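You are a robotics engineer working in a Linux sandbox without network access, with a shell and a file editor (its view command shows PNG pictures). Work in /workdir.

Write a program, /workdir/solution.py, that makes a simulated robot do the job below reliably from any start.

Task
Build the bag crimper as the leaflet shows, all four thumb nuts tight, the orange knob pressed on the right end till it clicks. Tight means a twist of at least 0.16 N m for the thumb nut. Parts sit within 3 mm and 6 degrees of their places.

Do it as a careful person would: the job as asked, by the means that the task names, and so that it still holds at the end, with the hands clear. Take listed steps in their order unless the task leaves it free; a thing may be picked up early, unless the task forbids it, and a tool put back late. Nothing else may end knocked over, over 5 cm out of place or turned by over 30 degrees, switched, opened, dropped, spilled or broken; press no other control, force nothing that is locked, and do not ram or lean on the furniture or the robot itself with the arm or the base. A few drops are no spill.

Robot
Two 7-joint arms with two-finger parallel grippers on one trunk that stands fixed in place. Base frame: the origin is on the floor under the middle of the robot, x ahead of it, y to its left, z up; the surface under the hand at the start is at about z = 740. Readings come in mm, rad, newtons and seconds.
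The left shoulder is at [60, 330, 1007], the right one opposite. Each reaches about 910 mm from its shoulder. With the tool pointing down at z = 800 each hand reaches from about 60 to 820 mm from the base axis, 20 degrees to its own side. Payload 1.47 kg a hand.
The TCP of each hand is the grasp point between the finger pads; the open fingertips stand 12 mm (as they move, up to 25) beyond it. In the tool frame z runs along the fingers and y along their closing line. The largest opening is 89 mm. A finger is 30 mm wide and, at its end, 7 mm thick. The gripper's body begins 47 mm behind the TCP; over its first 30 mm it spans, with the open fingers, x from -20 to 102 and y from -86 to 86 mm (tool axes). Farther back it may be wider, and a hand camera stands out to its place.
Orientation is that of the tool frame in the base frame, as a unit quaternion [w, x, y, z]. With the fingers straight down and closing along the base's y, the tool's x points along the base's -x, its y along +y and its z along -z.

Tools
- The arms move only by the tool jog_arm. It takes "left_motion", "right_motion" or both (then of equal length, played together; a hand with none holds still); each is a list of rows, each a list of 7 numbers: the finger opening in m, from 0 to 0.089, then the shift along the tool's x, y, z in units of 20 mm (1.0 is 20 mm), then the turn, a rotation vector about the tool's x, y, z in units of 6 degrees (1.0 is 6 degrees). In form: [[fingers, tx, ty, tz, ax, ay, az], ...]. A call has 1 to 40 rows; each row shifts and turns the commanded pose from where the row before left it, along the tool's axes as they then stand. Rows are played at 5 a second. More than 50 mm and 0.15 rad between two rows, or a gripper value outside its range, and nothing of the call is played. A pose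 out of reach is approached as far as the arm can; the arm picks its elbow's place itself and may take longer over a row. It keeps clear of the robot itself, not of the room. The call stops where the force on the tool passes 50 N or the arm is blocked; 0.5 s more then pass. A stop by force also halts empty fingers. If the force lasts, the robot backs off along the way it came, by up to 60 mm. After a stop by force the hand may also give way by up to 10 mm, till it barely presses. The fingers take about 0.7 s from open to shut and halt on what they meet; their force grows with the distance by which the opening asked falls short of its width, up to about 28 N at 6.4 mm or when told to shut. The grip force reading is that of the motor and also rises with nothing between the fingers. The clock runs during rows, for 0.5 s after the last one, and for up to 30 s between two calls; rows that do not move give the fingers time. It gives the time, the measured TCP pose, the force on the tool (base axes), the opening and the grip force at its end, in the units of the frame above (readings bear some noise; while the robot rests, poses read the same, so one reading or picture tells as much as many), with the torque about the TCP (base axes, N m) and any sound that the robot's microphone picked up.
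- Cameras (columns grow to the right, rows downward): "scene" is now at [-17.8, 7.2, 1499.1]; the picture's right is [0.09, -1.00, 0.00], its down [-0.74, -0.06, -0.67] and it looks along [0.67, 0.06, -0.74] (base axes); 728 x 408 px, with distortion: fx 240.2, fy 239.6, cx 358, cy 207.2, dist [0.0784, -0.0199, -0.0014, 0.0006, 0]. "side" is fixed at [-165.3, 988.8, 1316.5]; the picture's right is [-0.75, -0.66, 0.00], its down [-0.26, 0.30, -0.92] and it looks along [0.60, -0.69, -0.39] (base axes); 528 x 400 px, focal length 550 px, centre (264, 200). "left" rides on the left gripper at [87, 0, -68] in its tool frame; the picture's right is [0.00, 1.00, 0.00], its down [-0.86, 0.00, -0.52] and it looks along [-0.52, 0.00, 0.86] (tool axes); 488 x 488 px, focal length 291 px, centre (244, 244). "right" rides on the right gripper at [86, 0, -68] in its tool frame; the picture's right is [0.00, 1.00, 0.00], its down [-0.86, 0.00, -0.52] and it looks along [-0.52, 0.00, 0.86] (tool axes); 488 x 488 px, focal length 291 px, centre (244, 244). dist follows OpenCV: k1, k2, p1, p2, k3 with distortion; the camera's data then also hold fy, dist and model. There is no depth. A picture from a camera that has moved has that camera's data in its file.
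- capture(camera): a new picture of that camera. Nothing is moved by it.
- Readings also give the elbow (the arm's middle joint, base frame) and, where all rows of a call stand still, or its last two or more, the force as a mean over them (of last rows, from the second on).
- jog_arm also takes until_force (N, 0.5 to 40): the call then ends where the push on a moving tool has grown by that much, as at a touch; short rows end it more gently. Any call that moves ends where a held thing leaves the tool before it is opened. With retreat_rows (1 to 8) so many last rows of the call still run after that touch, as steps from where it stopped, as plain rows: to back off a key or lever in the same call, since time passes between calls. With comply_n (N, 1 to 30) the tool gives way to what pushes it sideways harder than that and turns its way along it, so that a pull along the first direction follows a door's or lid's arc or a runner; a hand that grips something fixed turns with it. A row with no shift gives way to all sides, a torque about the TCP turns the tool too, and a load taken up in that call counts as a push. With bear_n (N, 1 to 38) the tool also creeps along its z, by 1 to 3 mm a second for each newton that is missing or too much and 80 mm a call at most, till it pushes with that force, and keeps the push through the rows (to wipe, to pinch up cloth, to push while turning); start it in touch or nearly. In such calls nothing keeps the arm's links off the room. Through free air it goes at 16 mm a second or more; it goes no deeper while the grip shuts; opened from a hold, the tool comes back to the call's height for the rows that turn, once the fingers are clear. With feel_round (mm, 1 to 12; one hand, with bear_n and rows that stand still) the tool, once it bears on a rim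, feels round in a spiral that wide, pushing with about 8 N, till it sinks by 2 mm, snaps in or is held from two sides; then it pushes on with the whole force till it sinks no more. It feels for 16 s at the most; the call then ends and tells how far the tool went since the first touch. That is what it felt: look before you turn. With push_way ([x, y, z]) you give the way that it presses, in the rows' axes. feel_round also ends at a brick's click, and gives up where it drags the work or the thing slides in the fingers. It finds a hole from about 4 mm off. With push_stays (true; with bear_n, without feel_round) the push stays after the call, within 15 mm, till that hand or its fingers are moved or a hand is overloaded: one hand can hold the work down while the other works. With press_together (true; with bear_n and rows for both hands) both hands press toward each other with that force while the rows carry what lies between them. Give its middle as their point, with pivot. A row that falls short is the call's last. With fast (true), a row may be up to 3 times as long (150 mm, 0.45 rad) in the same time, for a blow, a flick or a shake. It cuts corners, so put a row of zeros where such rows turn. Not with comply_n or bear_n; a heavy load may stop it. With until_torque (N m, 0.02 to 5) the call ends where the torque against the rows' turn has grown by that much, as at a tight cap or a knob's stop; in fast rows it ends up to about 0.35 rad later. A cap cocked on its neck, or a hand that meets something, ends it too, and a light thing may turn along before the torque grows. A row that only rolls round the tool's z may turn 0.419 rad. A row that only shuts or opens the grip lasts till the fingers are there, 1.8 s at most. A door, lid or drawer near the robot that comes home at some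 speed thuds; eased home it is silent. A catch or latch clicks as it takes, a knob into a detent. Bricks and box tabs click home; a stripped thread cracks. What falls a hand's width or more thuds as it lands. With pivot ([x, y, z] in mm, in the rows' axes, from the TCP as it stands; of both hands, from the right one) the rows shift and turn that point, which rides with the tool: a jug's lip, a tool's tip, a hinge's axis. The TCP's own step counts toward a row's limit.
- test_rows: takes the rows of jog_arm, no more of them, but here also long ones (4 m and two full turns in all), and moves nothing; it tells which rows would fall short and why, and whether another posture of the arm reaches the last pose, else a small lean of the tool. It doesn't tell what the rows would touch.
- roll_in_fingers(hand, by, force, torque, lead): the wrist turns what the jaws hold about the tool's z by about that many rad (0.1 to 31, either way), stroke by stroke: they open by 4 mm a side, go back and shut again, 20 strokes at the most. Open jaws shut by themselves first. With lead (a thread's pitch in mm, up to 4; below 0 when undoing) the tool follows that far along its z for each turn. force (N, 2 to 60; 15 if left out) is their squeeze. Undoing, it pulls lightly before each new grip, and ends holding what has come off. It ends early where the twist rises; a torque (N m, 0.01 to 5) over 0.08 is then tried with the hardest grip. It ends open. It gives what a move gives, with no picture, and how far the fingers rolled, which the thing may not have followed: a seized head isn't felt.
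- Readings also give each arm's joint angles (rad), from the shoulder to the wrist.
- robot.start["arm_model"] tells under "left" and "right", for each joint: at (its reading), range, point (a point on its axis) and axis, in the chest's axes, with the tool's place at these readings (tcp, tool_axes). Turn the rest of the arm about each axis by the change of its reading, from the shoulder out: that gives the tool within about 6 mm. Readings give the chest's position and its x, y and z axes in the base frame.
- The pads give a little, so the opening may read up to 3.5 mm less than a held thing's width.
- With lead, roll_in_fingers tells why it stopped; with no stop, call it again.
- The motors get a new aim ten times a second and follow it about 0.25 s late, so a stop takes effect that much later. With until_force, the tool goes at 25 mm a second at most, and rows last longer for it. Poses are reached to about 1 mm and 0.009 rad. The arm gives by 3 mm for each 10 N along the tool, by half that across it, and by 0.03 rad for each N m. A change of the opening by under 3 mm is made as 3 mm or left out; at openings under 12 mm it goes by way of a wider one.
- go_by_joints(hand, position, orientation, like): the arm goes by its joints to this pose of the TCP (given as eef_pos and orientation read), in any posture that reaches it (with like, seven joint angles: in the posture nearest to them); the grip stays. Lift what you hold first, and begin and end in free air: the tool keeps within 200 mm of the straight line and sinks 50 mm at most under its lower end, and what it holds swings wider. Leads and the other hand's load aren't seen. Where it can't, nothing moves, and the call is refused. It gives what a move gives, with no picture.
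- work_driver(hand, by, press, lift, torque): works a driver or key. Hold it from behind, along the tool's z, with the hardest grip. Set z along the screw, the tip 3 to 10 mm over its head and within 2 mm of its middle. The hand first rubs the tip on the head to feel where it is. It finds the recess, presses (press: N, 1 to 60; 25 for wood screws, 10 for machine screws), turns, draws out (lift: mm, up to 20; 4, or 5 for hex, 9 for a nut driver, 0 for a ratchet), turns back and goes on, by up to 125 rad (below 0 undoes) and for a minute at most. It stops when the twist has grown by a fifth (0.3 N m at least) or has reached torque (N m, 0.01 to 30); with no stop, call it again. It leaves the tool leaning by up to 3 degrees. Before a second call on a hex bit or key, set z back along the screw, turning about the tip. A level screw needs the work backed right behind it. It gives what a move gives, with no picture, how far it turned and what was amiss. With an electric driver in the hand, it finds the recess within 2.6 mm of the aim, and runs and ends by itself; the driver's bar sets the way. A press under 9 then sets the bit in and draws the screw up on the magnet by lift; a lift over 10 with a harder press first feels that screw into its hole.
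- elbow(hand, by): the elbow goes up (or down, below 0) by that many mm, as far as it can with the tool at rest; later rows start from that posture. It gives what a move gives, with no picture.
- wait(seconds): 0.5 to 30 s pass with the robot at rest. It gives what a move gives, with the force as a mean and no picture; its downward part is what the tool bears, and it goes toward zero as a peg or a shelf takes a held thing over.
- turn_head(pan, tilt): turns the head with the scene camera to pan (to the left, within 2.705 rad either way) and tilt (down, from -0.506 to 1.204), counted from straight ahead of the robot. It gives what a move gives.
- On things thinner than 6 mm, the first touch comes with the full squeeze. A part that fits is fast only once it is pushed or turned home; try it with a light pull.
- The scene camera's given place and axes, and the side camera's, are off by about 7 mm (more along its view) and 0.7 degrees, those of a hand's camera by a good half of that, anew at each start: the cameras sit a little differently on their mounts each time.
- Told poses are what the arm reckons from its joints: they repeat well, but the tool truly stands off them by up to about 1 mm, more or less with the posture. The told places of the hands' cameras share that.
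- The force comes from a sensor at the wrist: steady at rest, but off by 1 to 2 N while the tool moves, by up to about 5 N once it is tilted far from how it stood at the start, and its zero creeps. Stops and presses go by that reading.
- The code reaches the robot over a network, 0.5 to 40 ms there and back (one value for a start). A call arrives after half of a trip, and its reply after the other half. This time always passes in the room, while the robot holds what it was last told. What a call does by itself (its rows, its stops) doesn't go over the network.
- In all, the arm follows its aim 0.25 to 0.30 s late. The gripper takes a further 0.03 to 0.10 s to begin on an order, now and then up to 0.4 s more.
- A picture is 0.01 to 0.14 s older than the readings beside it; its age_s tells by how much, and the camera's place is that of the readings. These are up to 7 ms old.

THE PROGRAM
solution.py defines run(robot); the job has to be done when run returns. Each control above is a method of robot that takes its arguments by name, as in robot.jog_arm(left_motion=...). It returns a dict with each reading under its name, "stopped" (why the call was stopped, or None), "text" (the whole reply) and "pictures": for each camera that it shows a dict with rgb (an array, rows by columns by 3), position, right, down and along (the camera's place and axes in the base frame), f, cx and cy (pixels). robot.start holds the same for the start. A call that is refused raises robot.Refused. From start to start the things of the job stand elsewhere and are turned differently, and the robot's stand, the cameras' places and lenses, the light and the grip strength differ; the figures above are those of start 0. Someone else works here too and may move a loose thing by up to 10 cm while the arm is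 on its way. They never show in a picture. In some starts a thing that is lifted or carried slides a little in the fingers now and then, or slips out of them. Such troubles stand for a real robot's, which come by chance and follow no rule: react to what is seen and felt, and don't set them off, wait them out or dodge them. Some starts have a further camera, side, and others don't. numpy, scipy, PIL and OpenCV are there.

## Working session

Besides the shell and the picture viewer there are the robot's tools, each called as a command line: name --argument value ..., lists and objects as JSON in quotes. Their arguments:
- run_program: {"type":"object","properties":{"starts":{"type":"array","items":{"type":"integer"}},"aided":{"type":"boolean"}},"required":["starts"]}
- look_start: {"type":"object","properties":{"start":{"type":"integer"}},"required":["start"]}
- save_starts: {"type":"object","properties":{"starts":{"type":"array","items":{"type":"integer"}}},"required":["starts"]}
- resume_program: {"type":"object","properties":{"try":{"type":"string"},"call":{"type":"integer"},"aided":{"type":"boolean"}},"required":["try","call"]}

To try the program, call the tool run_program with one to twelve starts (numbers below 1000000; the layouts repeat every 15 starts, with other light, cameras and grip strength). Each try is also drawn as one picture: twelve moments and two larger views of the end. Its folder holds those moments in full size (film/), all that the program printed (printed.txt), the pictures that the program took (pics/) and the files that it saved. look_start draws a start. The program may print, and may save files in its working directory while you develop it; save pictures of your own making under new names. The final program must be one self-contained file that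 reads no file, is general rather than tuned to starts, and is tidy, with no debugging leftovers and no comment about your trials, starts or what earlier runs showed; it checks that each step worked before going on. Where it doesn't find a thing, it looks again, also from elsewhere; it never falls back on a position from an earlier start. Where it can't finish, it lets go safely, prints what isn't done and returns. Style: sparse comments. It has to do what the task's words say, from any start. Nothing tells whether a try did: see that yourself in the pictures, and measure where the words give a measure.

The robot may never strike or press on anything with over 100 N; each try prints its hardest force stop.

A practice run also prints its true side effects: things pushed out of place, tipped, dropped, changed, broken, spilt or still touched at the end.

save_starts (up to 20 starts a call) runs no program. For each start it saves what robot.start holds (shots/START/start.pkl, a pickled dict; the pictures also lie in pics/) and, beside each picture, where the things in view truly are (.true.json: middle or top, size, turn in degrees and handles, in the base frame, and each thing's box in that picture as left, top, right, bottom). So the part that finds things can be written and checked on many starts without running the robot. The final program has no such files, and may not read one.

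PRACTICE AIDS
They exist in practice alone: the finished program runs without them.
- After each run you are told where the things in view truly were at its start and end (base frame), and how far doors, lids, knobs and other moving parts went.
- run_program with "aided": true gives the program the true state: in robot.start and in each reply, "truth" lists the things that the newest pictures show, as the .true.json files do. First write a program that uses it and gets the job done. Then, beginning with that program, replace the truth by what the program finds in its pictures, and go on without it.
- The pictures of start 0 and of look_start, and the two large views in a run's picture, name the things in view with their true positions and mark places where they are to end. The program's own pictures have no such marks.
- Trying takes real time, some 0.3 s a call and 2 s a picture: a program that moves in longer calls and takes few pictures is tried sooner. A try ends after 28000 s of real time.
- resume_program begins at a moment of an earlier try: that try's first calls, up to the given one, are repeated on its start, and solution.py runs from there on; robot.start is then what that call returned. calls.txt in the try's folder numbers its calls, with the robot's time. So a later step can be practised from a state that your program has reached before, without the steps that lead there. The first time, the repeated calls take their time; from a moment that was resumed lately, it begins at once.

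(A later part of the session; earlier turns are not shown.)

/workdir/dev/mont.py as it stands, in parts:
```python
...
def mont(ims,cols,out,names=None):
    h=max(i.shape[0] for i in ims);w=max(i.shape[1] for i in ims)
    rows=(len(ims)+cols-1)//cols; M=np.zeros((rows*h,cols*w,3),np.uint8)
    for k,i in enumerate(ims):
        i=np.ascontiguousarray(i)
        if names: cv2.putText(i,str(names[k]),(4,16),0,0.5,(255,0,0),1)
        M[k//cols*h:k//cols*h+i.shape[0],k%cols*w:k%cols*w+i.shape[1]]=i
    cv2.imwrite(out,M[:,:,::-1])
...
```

```bash
cd /workdir && cat dev/kin.py dev/lib0.py dev/rec.py dev/t5.py dev/vis0.py dev/mont.py
```

```text
import numpy as np
from scipy.spatial.transform import Rotation as Rot
def skew(a): return np.array([[0,-a[2],a[1]],[a[2],0,-a[0]],[-a[1],a[0],0.]])
class Kin:
    def __init__(s,start,hand):
        m=start['arm_model'][hand]
        s.at=np.array(m['at']); s.lo,s.hi=np.array(m['range']).T
        s.point=np.array(m['point'])+start['chest position']
        s.axis=np.array(m['axis']); s.axis/=np.linalg.norm(s.axis,axis=1)[:,None]
        s.K=np.array([skew(a) for a in s.axis]); s.K2=s.K@s.K
        s.tcp=np.array(m['tcp'])+start['chest position']
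        s.R0=Rot.from_matrix(np.array(m['tool_axes']).T).as_matrix()
        s.side=1 if hand=='left' else -1
    def fk(s,q):
        q=np.atleast_2d(q)-s.at; n=len(q)
        R=np.tile(np.eye(3),(n,1,1)); p=np.zeros((n,3)); P=[];A=[]
        for i in range(7):
            P.append(R@s.point[i]+p); A.append(R@s.axis[i])
            R=R@(np.eye(3)+np.sin(q[:,i,None,None])*s.K[i]+(1-np.cos(q[:,i,None,None]))*s.K2[i])
            p=P[-1]-R@s.point[i]
        return R@s.tcp+p,R@s.R0,np.stack(P,1),np.stack(A,1)
    def seed(s,p,R):
        d=p-s.point[0]; az=-s.side*np.arctan2(d[:,1],d[:,0])
        q=np.tile([0,0.2,0,1.3,0,1.1,0.],(len(p),1)); q[:,0]=az
        return q
    def ik(s,p,R,q=None,iters=60):
        p=np.atleast_2d(p).astype(float); R=np.reshape(R,(-1,3,3))
        if q is None:
            q=s.seed(p,R)
            _,Rq,_,A=s.fk(q)
            M=np.swapaxes(Rq,1,2)@R
            q[:,6]=np.arctan2(M[:,1,0]-M[:,0,1],M[:,0,0]+M[:,1,1])*np.sign((A[:,6]*Rq[:,:,2]).sum(1))
        q=np.array(np.broadcast_to(q,(len(p),7)))
        lo,hi=s.lo+0.1,s.hi-0.1
        for it in range(iters):
            pq,Rq,P,A=s.fk(q)
            e=np.hstack([(p-pq)/250,Rot.from_matrix(R@np.swapaxes(Rq,1,2)).as_rotvec()])
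            J=np.swapaxes(np.concatenate([np.cross(A,pq[:,None]-P)/250,A],2),1,2)
            Jp=np.swapaxes(J,1,2)@np.linalg.inv(J@np.swapaxes(J,1,2)+1e-3*np.eye(6))
            g=-0.15*q*[0,0,1,0,0.3,0,0]+0.5*(np.maximum(lo+0.3-q,0)-np.maximum(q-hi+0.3,0))
            if it>iters-12: g*=0
            dq=g+(Jp@(e-(J@g[...,None])[...,0])[...,None])[...,0]
            q=np.clip(q+dq/np.maximum(1,np.abs(dq).max(1)/0.35)[:,None],lo,hi)
        return q,np.linalg.norm(e,axis=1)*250
import numpy as np, cv2, pickle
from scipy.spatial.transform import Rotation as Rot
def q2R(q): return Rot.from_quat([q[1],q[2],q[3],q[0]]).as_matrix()
def R2q(R):
    x,y,z,w=Rot.from_matrix(R).as_quat(); return [float(w),float(x),float(y),float(z)]
DOWN=np.diag([-1.,1,-1])
def Rz(a): return Rot.from_euler('z',a,degrees=True).as_matrix()
def Ry(a): return Rot.from_euler('y',a,degrees=True).as_matrix()
def Rx(a): return Rot.from_euler('x',a,degrees=True).as_matrix()
class Bot:
    def __init__(s,robot):
        s.r=robot; s.last=robot.start; s.n=0
        s.g={h:min(89,robot.start[h+'_opening']) for h in('left','right')}
    def pose(s,h): return np.array(s.last[h+'_eef_pos'],float),q2R(s.last[h+'_orientation'])
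    def rows(s,h,p,R,g,step=40,ang=0.13):
        p0,R0=s.pose(h); p=np.array(p,float)
        rv=Rot.from_matrix(R0.T@R).as_rotvec()
        n=max(1,int(np.ceil(max(np.linalg.norm(p-p0)/step,np.linalg.norm(rv)/ang))))
        out=[]
        for i in range(n):
            Ri=R0@Rot.from_rotvec(rv*i/n).as_matrix()
            out.append([g/1000,*(Ri.T@(p-p0)/n/20),*(rv/n/np.radians(6))])
        return [[float(v) for v in r] for r in out]
    def move(s,h,p=None,R=None,g=None,step=40,**kw):
        p0,R0=s.pose(h)
        if p is None:p=p0
        if R is None:R=R0
        if g is not None: s.g[h]=g
        rows=s.rows(h,p,R,s.g[h],step)
        while rows:
            s.last=s.r.jog_arm(**{h+'_motion':rows[:40]},**kw); rows=rows[40:]
        p1,R1=s.pose(h)
        print('move',h,np.round(p,1),'err',np.round(p1-p,1),np.round(np.degrees(Rot.from_matrix(R1@R.T).as_rotvec()),2),'F',s.last[h+'_contact_force'],'open',s.last[h+'_opening'],s.last['stopped'],'t',s.last['t'])
        return s.last
    def cap(s,c,name=None):
        r=s.r.capture(camera=c); p=r['pictures'][c]
        if name: pickle.dump((p,{k:v for k,v in {**s.last,**r}.items() if k!='pictures'},r.get('truth')),open(name+'.pkl','wb'))
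        return p
    def go(s,h,p,R):
        k=Kin(s.r.start,h) if not hasattr(s,'k'+h) else getattr(s,'k'+h); setattr(s,'k'+h,k)
        q,e=k.ik(p,R)
        if e[0]>1: print('no ik',p,e); return False
        t0=s.last['t']
        try: s.last=s.r.go_by_joints(hand=h,position=[float(v) for v in p],orientation=R2q(R),like=[float(v) for v in q[0]])
        except s.r.Refused as ex: print('refused',ex); return False
        p1,R1=s.pose(h)
        print('go',h,np.round(p,0),'err',np.round(p1-p,1),np.round(np.degrees(Rot.from_matrix(R1@R.T).as_rotvec()),2),'dq',np.abs(np.array(s.last[h+'_joint angles'])-q[0]).max().round(2),s.last['stopped'],'dt',round(s.last['t']-t0,1))
        return True
    def look(s,h,tgt,yaw,tilt,dist,name):
        R=Rz(yaw)@Ry(tilt)@DOWN
        along=R@np.array([-0.517,0,0.856]); cam=np.array(tgt)-along*dist
        if s.go(h,cam-R@np.array([86.5,0,-68]),R): s.cap(h,name)


# ================= dev only
import pickle as _pk, time as _time, os as _os
class _Rec:
    def __init__(s, robot):
        s.r = robot; s.start = robot.start; s.Refused = robot.Refused; s.n = 0
        s.f = open('log.pkl', 'wb'); _pk.dump(('start', {}, s.start), s.f); s.t0 = _time.time()
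    def __getattr__(s, name):
        def call(**kw):
            try: r = getattr(s.r, name)(**kw)
            except s.Refused as e:
                _pk.dump((name, kw, 'refused: ' + str(e)), s.f); s.f.flush(); s.n += 1; raise
            _pk.dump((name, kw, r), s.f); s.f.flush(); s.n += 1
            return r
        return call
def run(robot):
    robot=_Rec(robot); b=Bot(robot)
    def view(h,x,y,z,tilt):
        R=Ry(-tilt)@Rz(180)@DOWN
        if b.go(h,np.array([x,y,z])-R@[86.4,0,-68.2],R): b.cap(h)
    b.go('right',[330,-450,1020],Rz(180)@DOWN)
    for x,y,z in ((380,420,1130),(380,110,1130),(640,110,1100),(640,380,1100)): view('left',x,y,z,40)
    b.go('left',[330,450,1020],Rz(180)@DOWN)
    for x,y,z in ((380,-500,1130),(380,-190,1130),(640,-190,1100),(640,-500,1100)): view('right',x,y,z,40)
import numpy as np, cv2, pickle
from scipy.spatial.transform import Rotation as Rot
from scipy.optimize import least_squares
def pose(p=(0,0,0),R=None):
    T=np.eye(4);T[:3,3]=p
    if R is not None:T[:3,:3]=R
    return T
def turn(axis,deg): return pose(R=Rot.from_euler(axis,deg,degrees=True).as_matrix())
def apply(T,P): return np.asarray(P)@T[:3,:3].T+T[:3,3]
inv=np.linalg.inv
def nudge(x): return pose(x[:3],Rot.from_rotvec(np.radians(x[3:])).as_matrix())
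class S:
    def __init__(s,c,h,axis=None,cut=False,trim=0): s.c=np.array(c,float);s.h=np.array(h,float);s.axis=axis;s.cut=cut;s.trim=trim
    def inside(s,P,m):
        d=np.abs(P-s.c)
        if s.axis is None: return (d<s.h+m).all(-1)
        o=[i for i in range(3) if i!=s.axis]
        return (d[...,s.axis]<s.h[s.axis]+abs(m))&(np.hypot(d[...,o[0]],d[...,o[1]])<s.h[o[0]]+m)
    def blocks(s,P,eye,m):
        o=P-s.c;d=eye-P;d=np.where(np.abs(d)<1e-9,1e-9,d);h=s.h+m
        a,b=(-h-o)/d,(h-o)/d
        t0,t1=np.minimum(a,b).max(1),np.maximum(a,b).min(1)
        if s.axis is not None:
            k=[i for i in range(3) if i!=s.axis]
            A=(d[:,k]**2).sum(1);B=(d[:,k]*o[:,k]).sum(1);D=B*B-A*((o[:,k]**2).sum(1)-h[k[0]]**2)
            r=np.sqrt(np.maximum(D,0));t0=np.maximum(t0,(-B-r)/A);t1=np.minimum(t1,(-B+r)/A)
        return (t0<t1)&(t1>0)&(t0<1)
    def edges(s,eye,n=12):
        P=[];T=[];E=np.eye(3);u=(np.arange(n)+.5)/n*2-1
        if s.axis is None:
            for a in range(3):
                if s.trim and a==2: continue
                b,c=(a+1)%3,(a+2)%3
                for sb in(-1,1):
                    for sc in(-1,1):
                        P.append(s.c+sb*s.h[b]*E[b]+sc*s.h[c]*E[c]+np.outer(u*(s.h[a]-s.trim-1),E[a]));T.append(np.tile(E[a],(n,1)))
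        else:
            a=s.axis;b,c=(a+1)%3,(a+2)%3;r=s.h[b];t=np.arange(2*n)*np.pi/n
            for e in(-1,1):
                P.append(s.c+e*s.h[a]*E[a]+r*(np.outer(np.cos(t),E[b])+np.outer(np.sin(t),E[c])));T.append(np.outer(-np.sin(t),E[b])+np.outer(np.cos(t),E[c]))
            if not s.cut:
                d=eye-s.c;t0=np.arctan2(d[c],d[b]);w=np.arccos(min(1,r/np.hypot(d[b],d[c])))
                for t in(t0-w,t0+w):
                    P.append(s.c+r*(np.cos(t)*E[b]+np.sin(t)*E[c])+np.outer(u*(s.h[a]-1),E[a]));T.append(np.tile(E[a],(n,1)))
        return np.vstack(P),np.vstack(T)
def box(x,y,z0,z1,cx=0,cy=0,trim=0): return S((cx,cy,(z0+z1)/2),(x/2,y/2,(z1-z0)/2),trim=trim)
def cyl(d,z0,z1,cx=0,cy=0,cut=False): return S((cx,cy,(z0+z1)/2),(d/2,d/2,(z1-z0)/2),2,cut)
def rod(d,x0,x1): return S(((x0+x1)/2,0,0),((x1-x0)/2,d/2,d/2),0)
def groove(d,z): return S((0,0,z),(d/2,9,d/2),1,True)
def outline(model,eye,keep=None):
    Ps,Ts,K=[],[],[]
    for s in model:
        P,T=s.edges(eye);Ps.append(P);Ts.append(T)
        if keep is None:
            ok=np.ones(len(P),bool)
            if s.cut: ok=np.any([o.inside(P,.1) for o in model if not o.cut],0)
            for o in model:
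                if o is s: continue
                if o.cut: ok&=~o.inside(P,-.05)
                elif not s.cut: ok&=~o.inside(P,.1)
            K.append(ok)
    P,T=np.vstack(Ps),np.vstack(Ts)
    if keep is None:
        keep=np.concatenate(K)
        for o in model:
            if not o.cut: keep&=~o.blocks(P,eye,-.15)
    return P[keep],T[keep],keep
MOUNT=pose((86.4,0,-68.2),np.array([[0,1,0],[-.8563,0,-.5164],[-.5164,0,.8563]]).T)
MOUNT[:3,:3]=Rot.from_matrix(MOUNT[:3,:3]).as_matrix()
class V:
    def __init__(s,c):
        s.img=c['rgb'].astype('f');s.f=c['f'];s.c=np.array([c['cx'],c['cy']])-.5
        s.told=pose(c['position'],Rot.from_matrix(np.c_[c['right'],c['down'],c['along']]).as_matrix());s.T=s.told
        s.tool=s.told@inv(MOUNT)
    def proj(s,P,T=None):
        Q=apply(inv(s.T if T is None else T),P);return Q[:,:2]/Q[:,2:]*s.f+s.c
    def search(s,P,Tn,r):
        u=s.proj(P);t=s.proj(P+Tn*.1)-u;t/=np.linalg.norm(t,axis=1)[:,None]+1e-9;n=t[:,::-1]*[1,-1]
        ss=np.arange(-r-1.5,r+1.6,.5)
        g=u[:,None,None]+ss[None,:,None,None]*n[:,None,None]+np.array([-1,0,1.])[None,None,:,None]*t[:,None,None]
        g=g.reshape(len(u),-1,2).astype('f')
        c=cv2.remap(s.img,g[...,0],g[...,1],cv2.INTER_CUBIC).reshape(len(u),len(ss),3,3).mean(2)
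        e=np.linalg.norm(c[:,4:]+c[:,3:-1]-c[:,:-4]-c[:,1:-3],axis=2)/3;ss=ss[2:-2]
        m=e[:,1:-1];pk=(m>=e[:,:-2])&(m>e[:,2:])
        sc=np.where(pk,np.sqrt(m),0)*np.exp(-.5*(ss[1:-1]/(r*.8))**2)
        k=sc.argmax(1)+1;i=np.arange(len(u));a,b,c_=e[i,k-1],e[i,k],e[i,k+1]
        d=ss[k]+.25*(a-c_)/np.minimum(a-2*b+c_,-1e-6)
        ok=(sc.max(1)>0)&(b>6)&(u>5).all(1)&(u<482).all(1)
        return u+d[:,None]*n,n,np.where(ok,np.minimum(b/25,1),0)
FING=[S((0,sg*54,-18),(18,12,33)) for sg in(-1,1)]+[S((0,0,-95),(28,90,55))]+[S((0,sg*65,-45),(20,25,25)) for sg in(-1,1)]
import pickle,cv2,numpy as np,sys
def mont(ims,cols,out,names=None):
    h=max(i.shape[0] for i in ims);w=max(i.shape[1] for i in ims)
    rows=(len(ims)+cols-1)//cols; M=np.zeros((rows*h,cols*w,3),np.uint8)
    for k,i in enumerate(ims):
        i=np.ascontiguousarray(i)
        if names: cv2.putText(i,str(names[k]),(4,16),0,0.5,(255,0,0),1)
        M[k//cols*h:k//cols*h+i.shape[0],k%cols*w:k%cols*w+i.shape[1]]=i
    cv2.imwrite(out,M[:,:,::-1])
if __name__=='__main__':
    d=sys.argv[1];cols=int(sys.argv[2]);sc=float(sys.argv[3]);ims=[]
    for n in sys.argv[4:]:
        nm,*crop=n.split(':')
        im=pickle.load(open(f'{d}/{nm}.pkl','rb'))[0]['rgb'][::-1,::-1]
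        if crop: x0,y0,x1,y1=map(int,crop[0].split(',')); im=im[y0:y1,x0:x1]
        ims.append(cv2.resize(im,None,fx=sc,fy=sc,interpolation=cv2.INTER_CUBIC))
    mont(ims,cols,'/workdir/pics/v.png',sys.argv[4:])
```

```bash
cd /workdir && cat > dev/logs.py <<'EOF'
import pickle
def load(d):
    out=[]
    with open(d+'/log.pkl','rb') as f:
        while True:
            try: out.append(pickle.load(f))
            except EOFError: break
    return out
def pics(d):
    return [(i,kw['camera'],r['pictures'][kw['camera']],r) for i,(n,kw,r) in enumerate(load(d)) if n=='capture']
EOF
python -c "
import sys; sys.path.insert(0,'dev')
from logs import *; from mont import mont; import cv2
P=pics('runs/006_start14')
mont([cv2.resize(p['rgb'][::-1,::-1],None,fx=.7,fy=.7,interpolation=cv2.INTER_AREA) for i,c,p,r in P],4,'pics/v.png')
print({k:(v if k!='rgb' else v.shape) for k,v in P[0][2].items()})
print([k for k in P[0][3]])
"; cat dev/fing2.py
```

```text
{'position': array([ 380.3,  419.8, 1130. ]), 'right': array([ 2.4e-03, -1.0e+00,  9.0e-04]), 'down': array([-0.9876, -0.0025, -0.1573]), 'along': array([ 1.573e-01, -6.000e-04, -9.876e-01]), 'f': 291.0, 'cx': 244.0, 'cy': 244.0, 'age_s': 0.042, 'rgb': (488, 488, 3)}
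['stopped', 'text', 'taken', 'truth', 'pictures']
from fing import *
import fing,itertools
G.update(zt=11,zf=11,xf=15,zc=-29.5,yr=56.5)
def coarse(v):
    P,T,O=lines(G);g=cv2.GaussianBlur(np.log(v.img.mean(2)+20),(0,0),1)
    sh=np.array(list(itertools.product(np.arange(-8,8.1,1),repeat=3)))
    def val(Q):
        Q=apply(inv(MOUNT),Q)[None]-sh[:,None];u=(Q[...,:2]/Q[...,2:]*v.f+v.c).astype('f');return cv2.remap(g,u[...,0],u[...,1],1,borderMode=1)
    return sh[(val(P+O*1.2)-val(P-O*1.2)).clip(-1,.7).sum(1).argmax()]
for i,V_ in enumerate(vs): D[i]=np.r_[coarse(V_[0]),0,0,0]
free=['zf','yf','yr','sl','zc','zt','xp']
for r in(5,4,3,2,2):
    P,T,O=lines(G);obs=[]
    for i,V_ in enumerate(vs):
        for v in V_: v.T=MOUNT@nudge(D[i]);obs.append((i,v,*v.search(P,T,r)))
    def res(x):
        g=dict(G);g.update(zip(free,x[180:]));P=lines(g)[0];d=x[:180].reshape(30,6);Ts=[MOUNT@nudge(a) for a in d]
        return np.concatenate([((v.proj(P,Ts[i])-q)*n).sum(1)*w for i,v,q,n,w in obs]+[(d*[.1,.1,.1,1,1,1]).ravel(),[(g['zt']-11)*30,(g['xp']-15)*30]])
    x=np.r_[D.ravel(),[G[k] for k in free]];r0=res(x);J=np.stack([(res(x+1e-3*e)-r0)/1e-3 for e in np.eye(len(x))],1);dx=0*x
    for it in range(15):
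        w=1/(1+((r0+J@dx)/max(.25,r/5))**2);w[-182:]=1;dx=-np.linalg.solve(J.T@(J*w[:,None]),J.T@(w*r0))
    x=x+dx;D[:]=x[:180].reshape(30,6);G.update(zip(free,x[180:]));rr=(r0+J@dx)[:-182].reshape(len(obs),-1)
print({k:round(float(v),2) for k,v in G.items()});print(np.median(np.abs(rr),1));print(np.median(rr,0)[:64]);print(D[:6],'\nmean',D.mean(0),'sd',D.std(0))
```

View /workdir/pics/v.png

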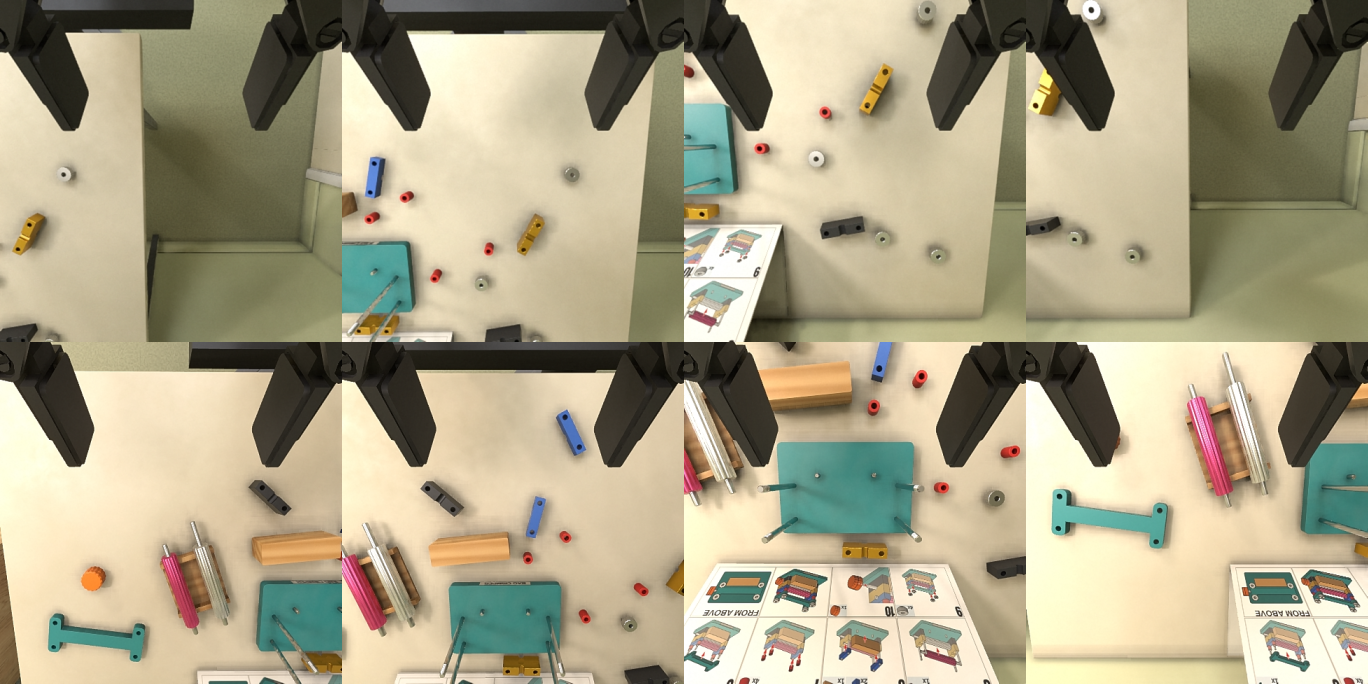

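```bash
cd /workdir && python -c "
import json,glob
for s in range(15):
    d={}
    for f in glob.glob(f'shots/{s}/pics/*.true.json'):
        t=json.load(open(f))
        t=t if isinstance(t,list) else t.get('things',t)
        for x in t: d[x['name']]=x
    if s==0: print(list(d)); print([v for k,v in d.items() if 'leaf' in k or 'rack' in k])
    print(s,[(k[:8],[v.get(q) for q in v if q not in('name','box')]) for k,v in d.items() if 'leaf' in k or 'rack' in k or 'base' in k or 'table' in k])
"
```

```text
['crimper base', 'feed block', 'lower bearing', 'double bearing', 'bearing cover', 'long axle roller', 'pink roller', 'spring sleeve', 'crimper bridge', 'thumb nut']
[]
0 [('crimper ', [[685.0, -80.0, 810.0], [220.0, 150.0, 140.0], -98.0, 0, [740.0, 880.0]])]
1 [('crimper ', [[680.0, -117.0, 810.0], [220.0, 150.0, 140.0], -78.0, 0, [740.0, 880.0]])]
2 [('crimper ', [[735.0, -137.0, 810.0], [220.0, 150.0, 140.0], -86.0, 0, [740.0, 880.0]])]
3 [('crimper ', [[663.0, -195.0, 810.0], [220.0, 150.0, 140.0], -100.0, 0, [740.0, 880.0]])]
4 [('crimper ', [[699.0, -116.0, 810.0], [220.0, 150.0, 140.0], -96.0, 0, [740.0, 880.0]])]
5 [('crimper ', [[689.0, -55.0, 810.0], [220.0, 150.0, 140.0], -92.0, 0, [740.0, 880.0]])]
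6 [('crimper ', [[682.0, -126.0, 810.0], [220.0, 150.0, 140.0], -91.0, 0, [740.0, 880.0]])]
7 [('crimper ', [[513.0, -125.0, 810.0], [220.0, 150.0, 140.0], 1.0, 0, [740.0, 880.0]])]
8 [('crimper ', [[694.0, -91.0, 810.0], [220.0, 150.0, 140.0], -89.0, 0, [740.0, 880.0]])]
9 [('crimper ', [[626.0, -41.0, 810.0], [220.0, 150.0, 140.0], -82.0, 0, [740.0, 880.0]])]
10 [('crimper ', [[642.0, -245.0, 810.0], [220.0, 150.0, 140.0], -101.0, 0, [740.0, 880.0]])]
11 [('crimper ', [[636.0, -138.0, 810.0], [220.0, 150.0, 140.0], 84.0, 0, [740.0, 880.0]])]
12 [('crimper ', [[699.0, -117.0, 810.0], [220.0, 150.0, 140.0], -85.0, 0, [740.0, 880.0]])]
13 [('crimper ', [[652.0, -134.0, 810.0], [220.0, 150.0, 140.0], -97.0, 0, [740.0, 880.0]])]
14 [('crimper ', [[659.0, -206.0, 810.0], [220.0, 150.0, 140.0], -90.0, 0, [740.0, 880.0]])]
```

```bash
cd /workdir && python -c "
import sys,pickle; sys.path.insert(0,'dev')
from mont import mont; import cv2
ims=[]
for s in range(15):
    p=pickle.load(open(f'shots/{s}/start.pkl','rb'))['pictures']['scene']
    ims.append(cv2.resize(p['rgb'][70:290,190:600],None,fx=.9,fy=.9,interpolation=cv2.INTER_AREA))
mont(ims,4,'pics/v.png',range(15))
print({k:v for k,v in p.items() if k!='rgb'})
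"
```

```text
{'position': array([ -24.9,  -15.5, 1491.3]), 'right': array([-0.1978, -0.9802,  0.    ]), 'down': array([-0.7857,  0.1585, -0.598 ]), 'along': array([ 0.5862, -0.1183, -0.8015]), 'f': 328.0, 'cx': 358.0, 'cy': 207.2, 'fy': 327.3, 'dist': array([ 0.0784, -0.0199, -0.0014,  0.0006,  0.    ]), 'model': 'radial', 'age_s': 0.031}
```

View /workdir/pics/v.png

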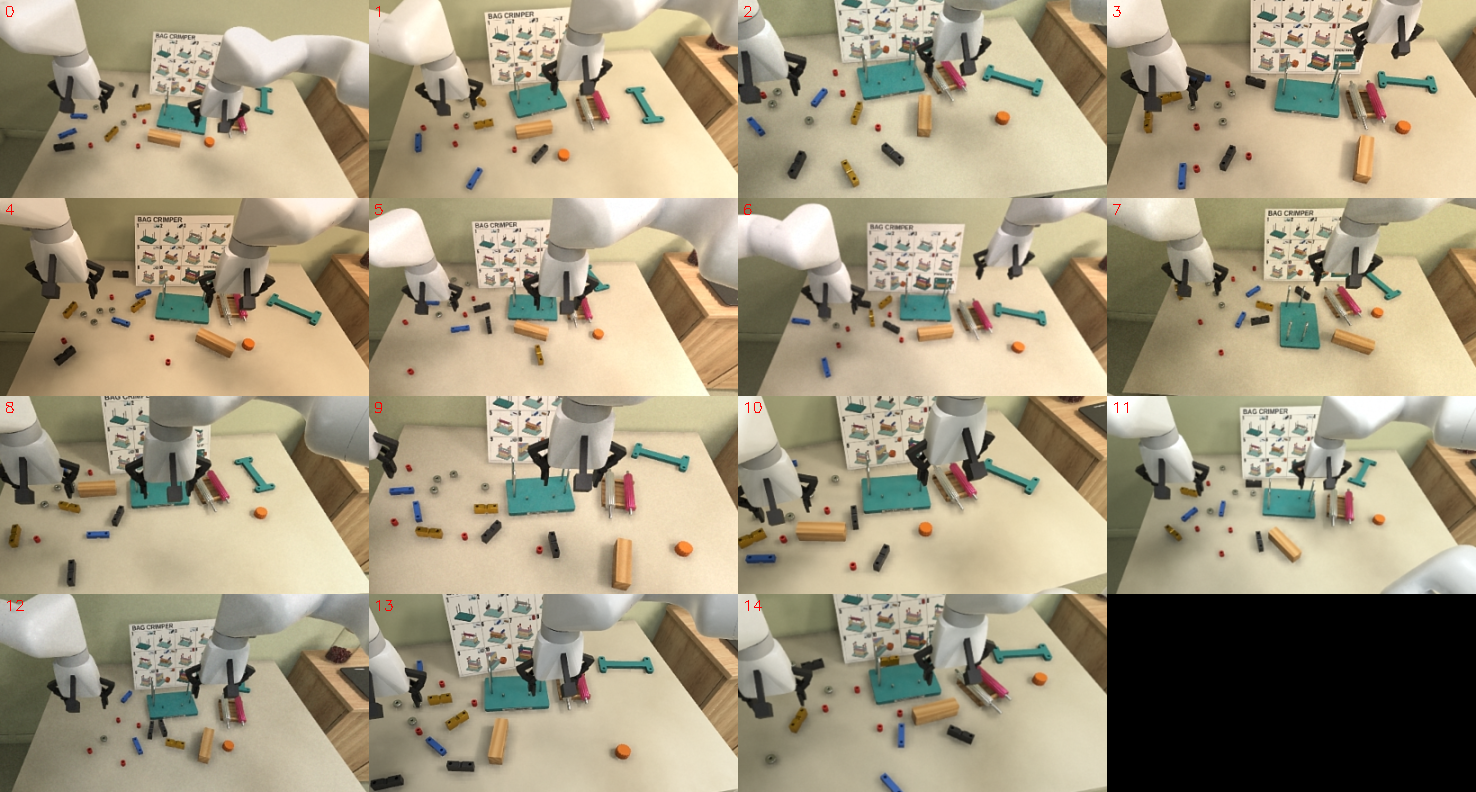

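```bash
cd /workdir && head -c 500 shots/0/pics/000_left.true.json; cat > dev/col.py <<'EOF'
import sys,json,glob,pickle; sys.path[:0]=['src','dev']
from s1_geom import *
from logs import *
import collections
data=[]
for s in range(15):
    st=pickle.load(open(f'shots/{s}/start.pkl','rb'))
    for h in('left','right'):
        t=json.load(open(f'shots/{s}/pics/000_{h}.true.json')); t=t if isinstance(t,list) else t['things']
        data.append((s,st['pictures'][h],t))
for s in(7,14):
    for i,c,p,r in pics(f'runs/006_start{s}'): data.append((s,p,r['truth']))
S=collections.defaultdict(list);tabs=[]
for s,p,t in data:
    im=p['rgb'].astype('f'); px=im[::4,::4].reshape(-1,3); b=px.sum(1); tab=np.median(px[b>np.percentile(b,60)],0); tabs.append(tab)
    hsv=cv2.cvtColor(im/tab*np.float32([1,.92,.8]),cv2.COLOR_RGB2HSV)
    R=np.c_[p['right'],p['down'],p['along']]
    for x in t:
        c=[v for k,v in x.items() if k in('middle','top','centre','pos')][0]; c=np.array(c,float)
        if 'base' in x['name']: c[2]=758
        q=(c-p['position'])@R; u=q[:2]/q[2]*291+244
        if not(8<u[0]<480 and 8<u[1]<310): continue
        w=hsv[int(u[1])-5:int(u[1])+6,int(u[0])-5:int(u[0])+6].reshape(-1,3).copy()
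        if 'sleeve' in x['name']: w[:,0]=(w[:,0]+180)%360+180
        S[x['name']].append(np.median(w,0))
np.set_printoptions(precision=2,suppress=True,linewidth=150)
print('\n',np.percentile(tabs,[0,50,100],axis=0))
for k,v in S.items(): print(k,len(v),np.percentile(v,[0,10,50,90,100],axis=0).T.tolist().__repr__()[:0],*[np.percentile(np.array(v)[:,i],[0,10,50,90,100]) for i in range(3)])
EOF
python dev/col.py
```

```text
{"time_s": 0.0, "things": [{"name": "crimper base", "centre": [685.0, -80.0, 810.0], "size": [220.0, 150.0, 140.0], "yaw": -98.0, "tilt": 0, "foot_top_z": [740.0, 880.0], "box": [0, 265, 139, 364]}, {"name": "feed block", "centre": [549.0, -2.0, 762.0], "size": [140.0, 40.0, 44.0], "yaw": -98.0, "tilt": 0, "foot_top_z": [740.0, 784.0], "box": [36, 223, 147, 272]}, {"name": "lower bearing", "centre": [470.0, 409.0, 755.0], "size": [18.0, 76.0, 30.0], "yaw": -165.0, "tilt": 0, "foot_top_z": [740.0
 [[179. 170. 138.]
 [227. 210. 175.]
 [255. 251. 211.]]
feed block 21  [29.96 30.24 30.9  32.34 33.75] [0.45 0.47 0.53 0.56 0.57] [0.9  0.9  0.98 1.04 1.1 ]
lower bearing 47  [ 16.73  26.69  32.22  43.14 293.98] [0.05 0.07 0.11 0.22 0.28] [0.11 0.19 0.24 0.34 0.56]
double bearing 40  [36.14 37.77 38.95 39.9  43.  ] [0.2  0.73 0.81 0.86 0.88] [0.19 0.45 0.61 0.8  1.  ]
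bearing cover 37  [218.95 219.56 220.12 220.97 221.22] [0.28 0.55 0.63 0.67 0.68] [0.44 0.62 0.75 0.86 0.9 ]
spring sleeve 83  [362.71 363.47 364.21 366.53 394.7 ] [0.19 0.66 0.74 0.78 0.79] [0.49 0.6  0.71 0.83 1.  ]
thumb nut 22  [32.22 36.79 47.08 50.68 52.93] [0.11 0.18 0.23 0.24 0.29] [0.19 0.44 0.59 0.7  0.97]
crimper base 18  [170.47 173.97 175.79 177.18 178.33] [0.45 0.47 0.51 0.53 0.54] [0.53 0.57 0.61 0.7  0.72]
long axle roller 15  [35.22 36.08 42.12 44.02 45.77] [0.14 0.14 0.18 0.2  0.24] [0.63 0.66 0.71 0.77 0.81]
pink roller 15  [ 45.57 340.9  345.62 347.7  349.11] [0.23 0.56 0.66 0.7  0.71] [0.19 0.62 0.73 0.84 0.98]
crimper bridge 9  [173.15 173.22 174.57 175.36 176.01] [0.42 0.46 0.51 0.52 0.53] [0.59 0.6  0.61 0.65 0.66]
```

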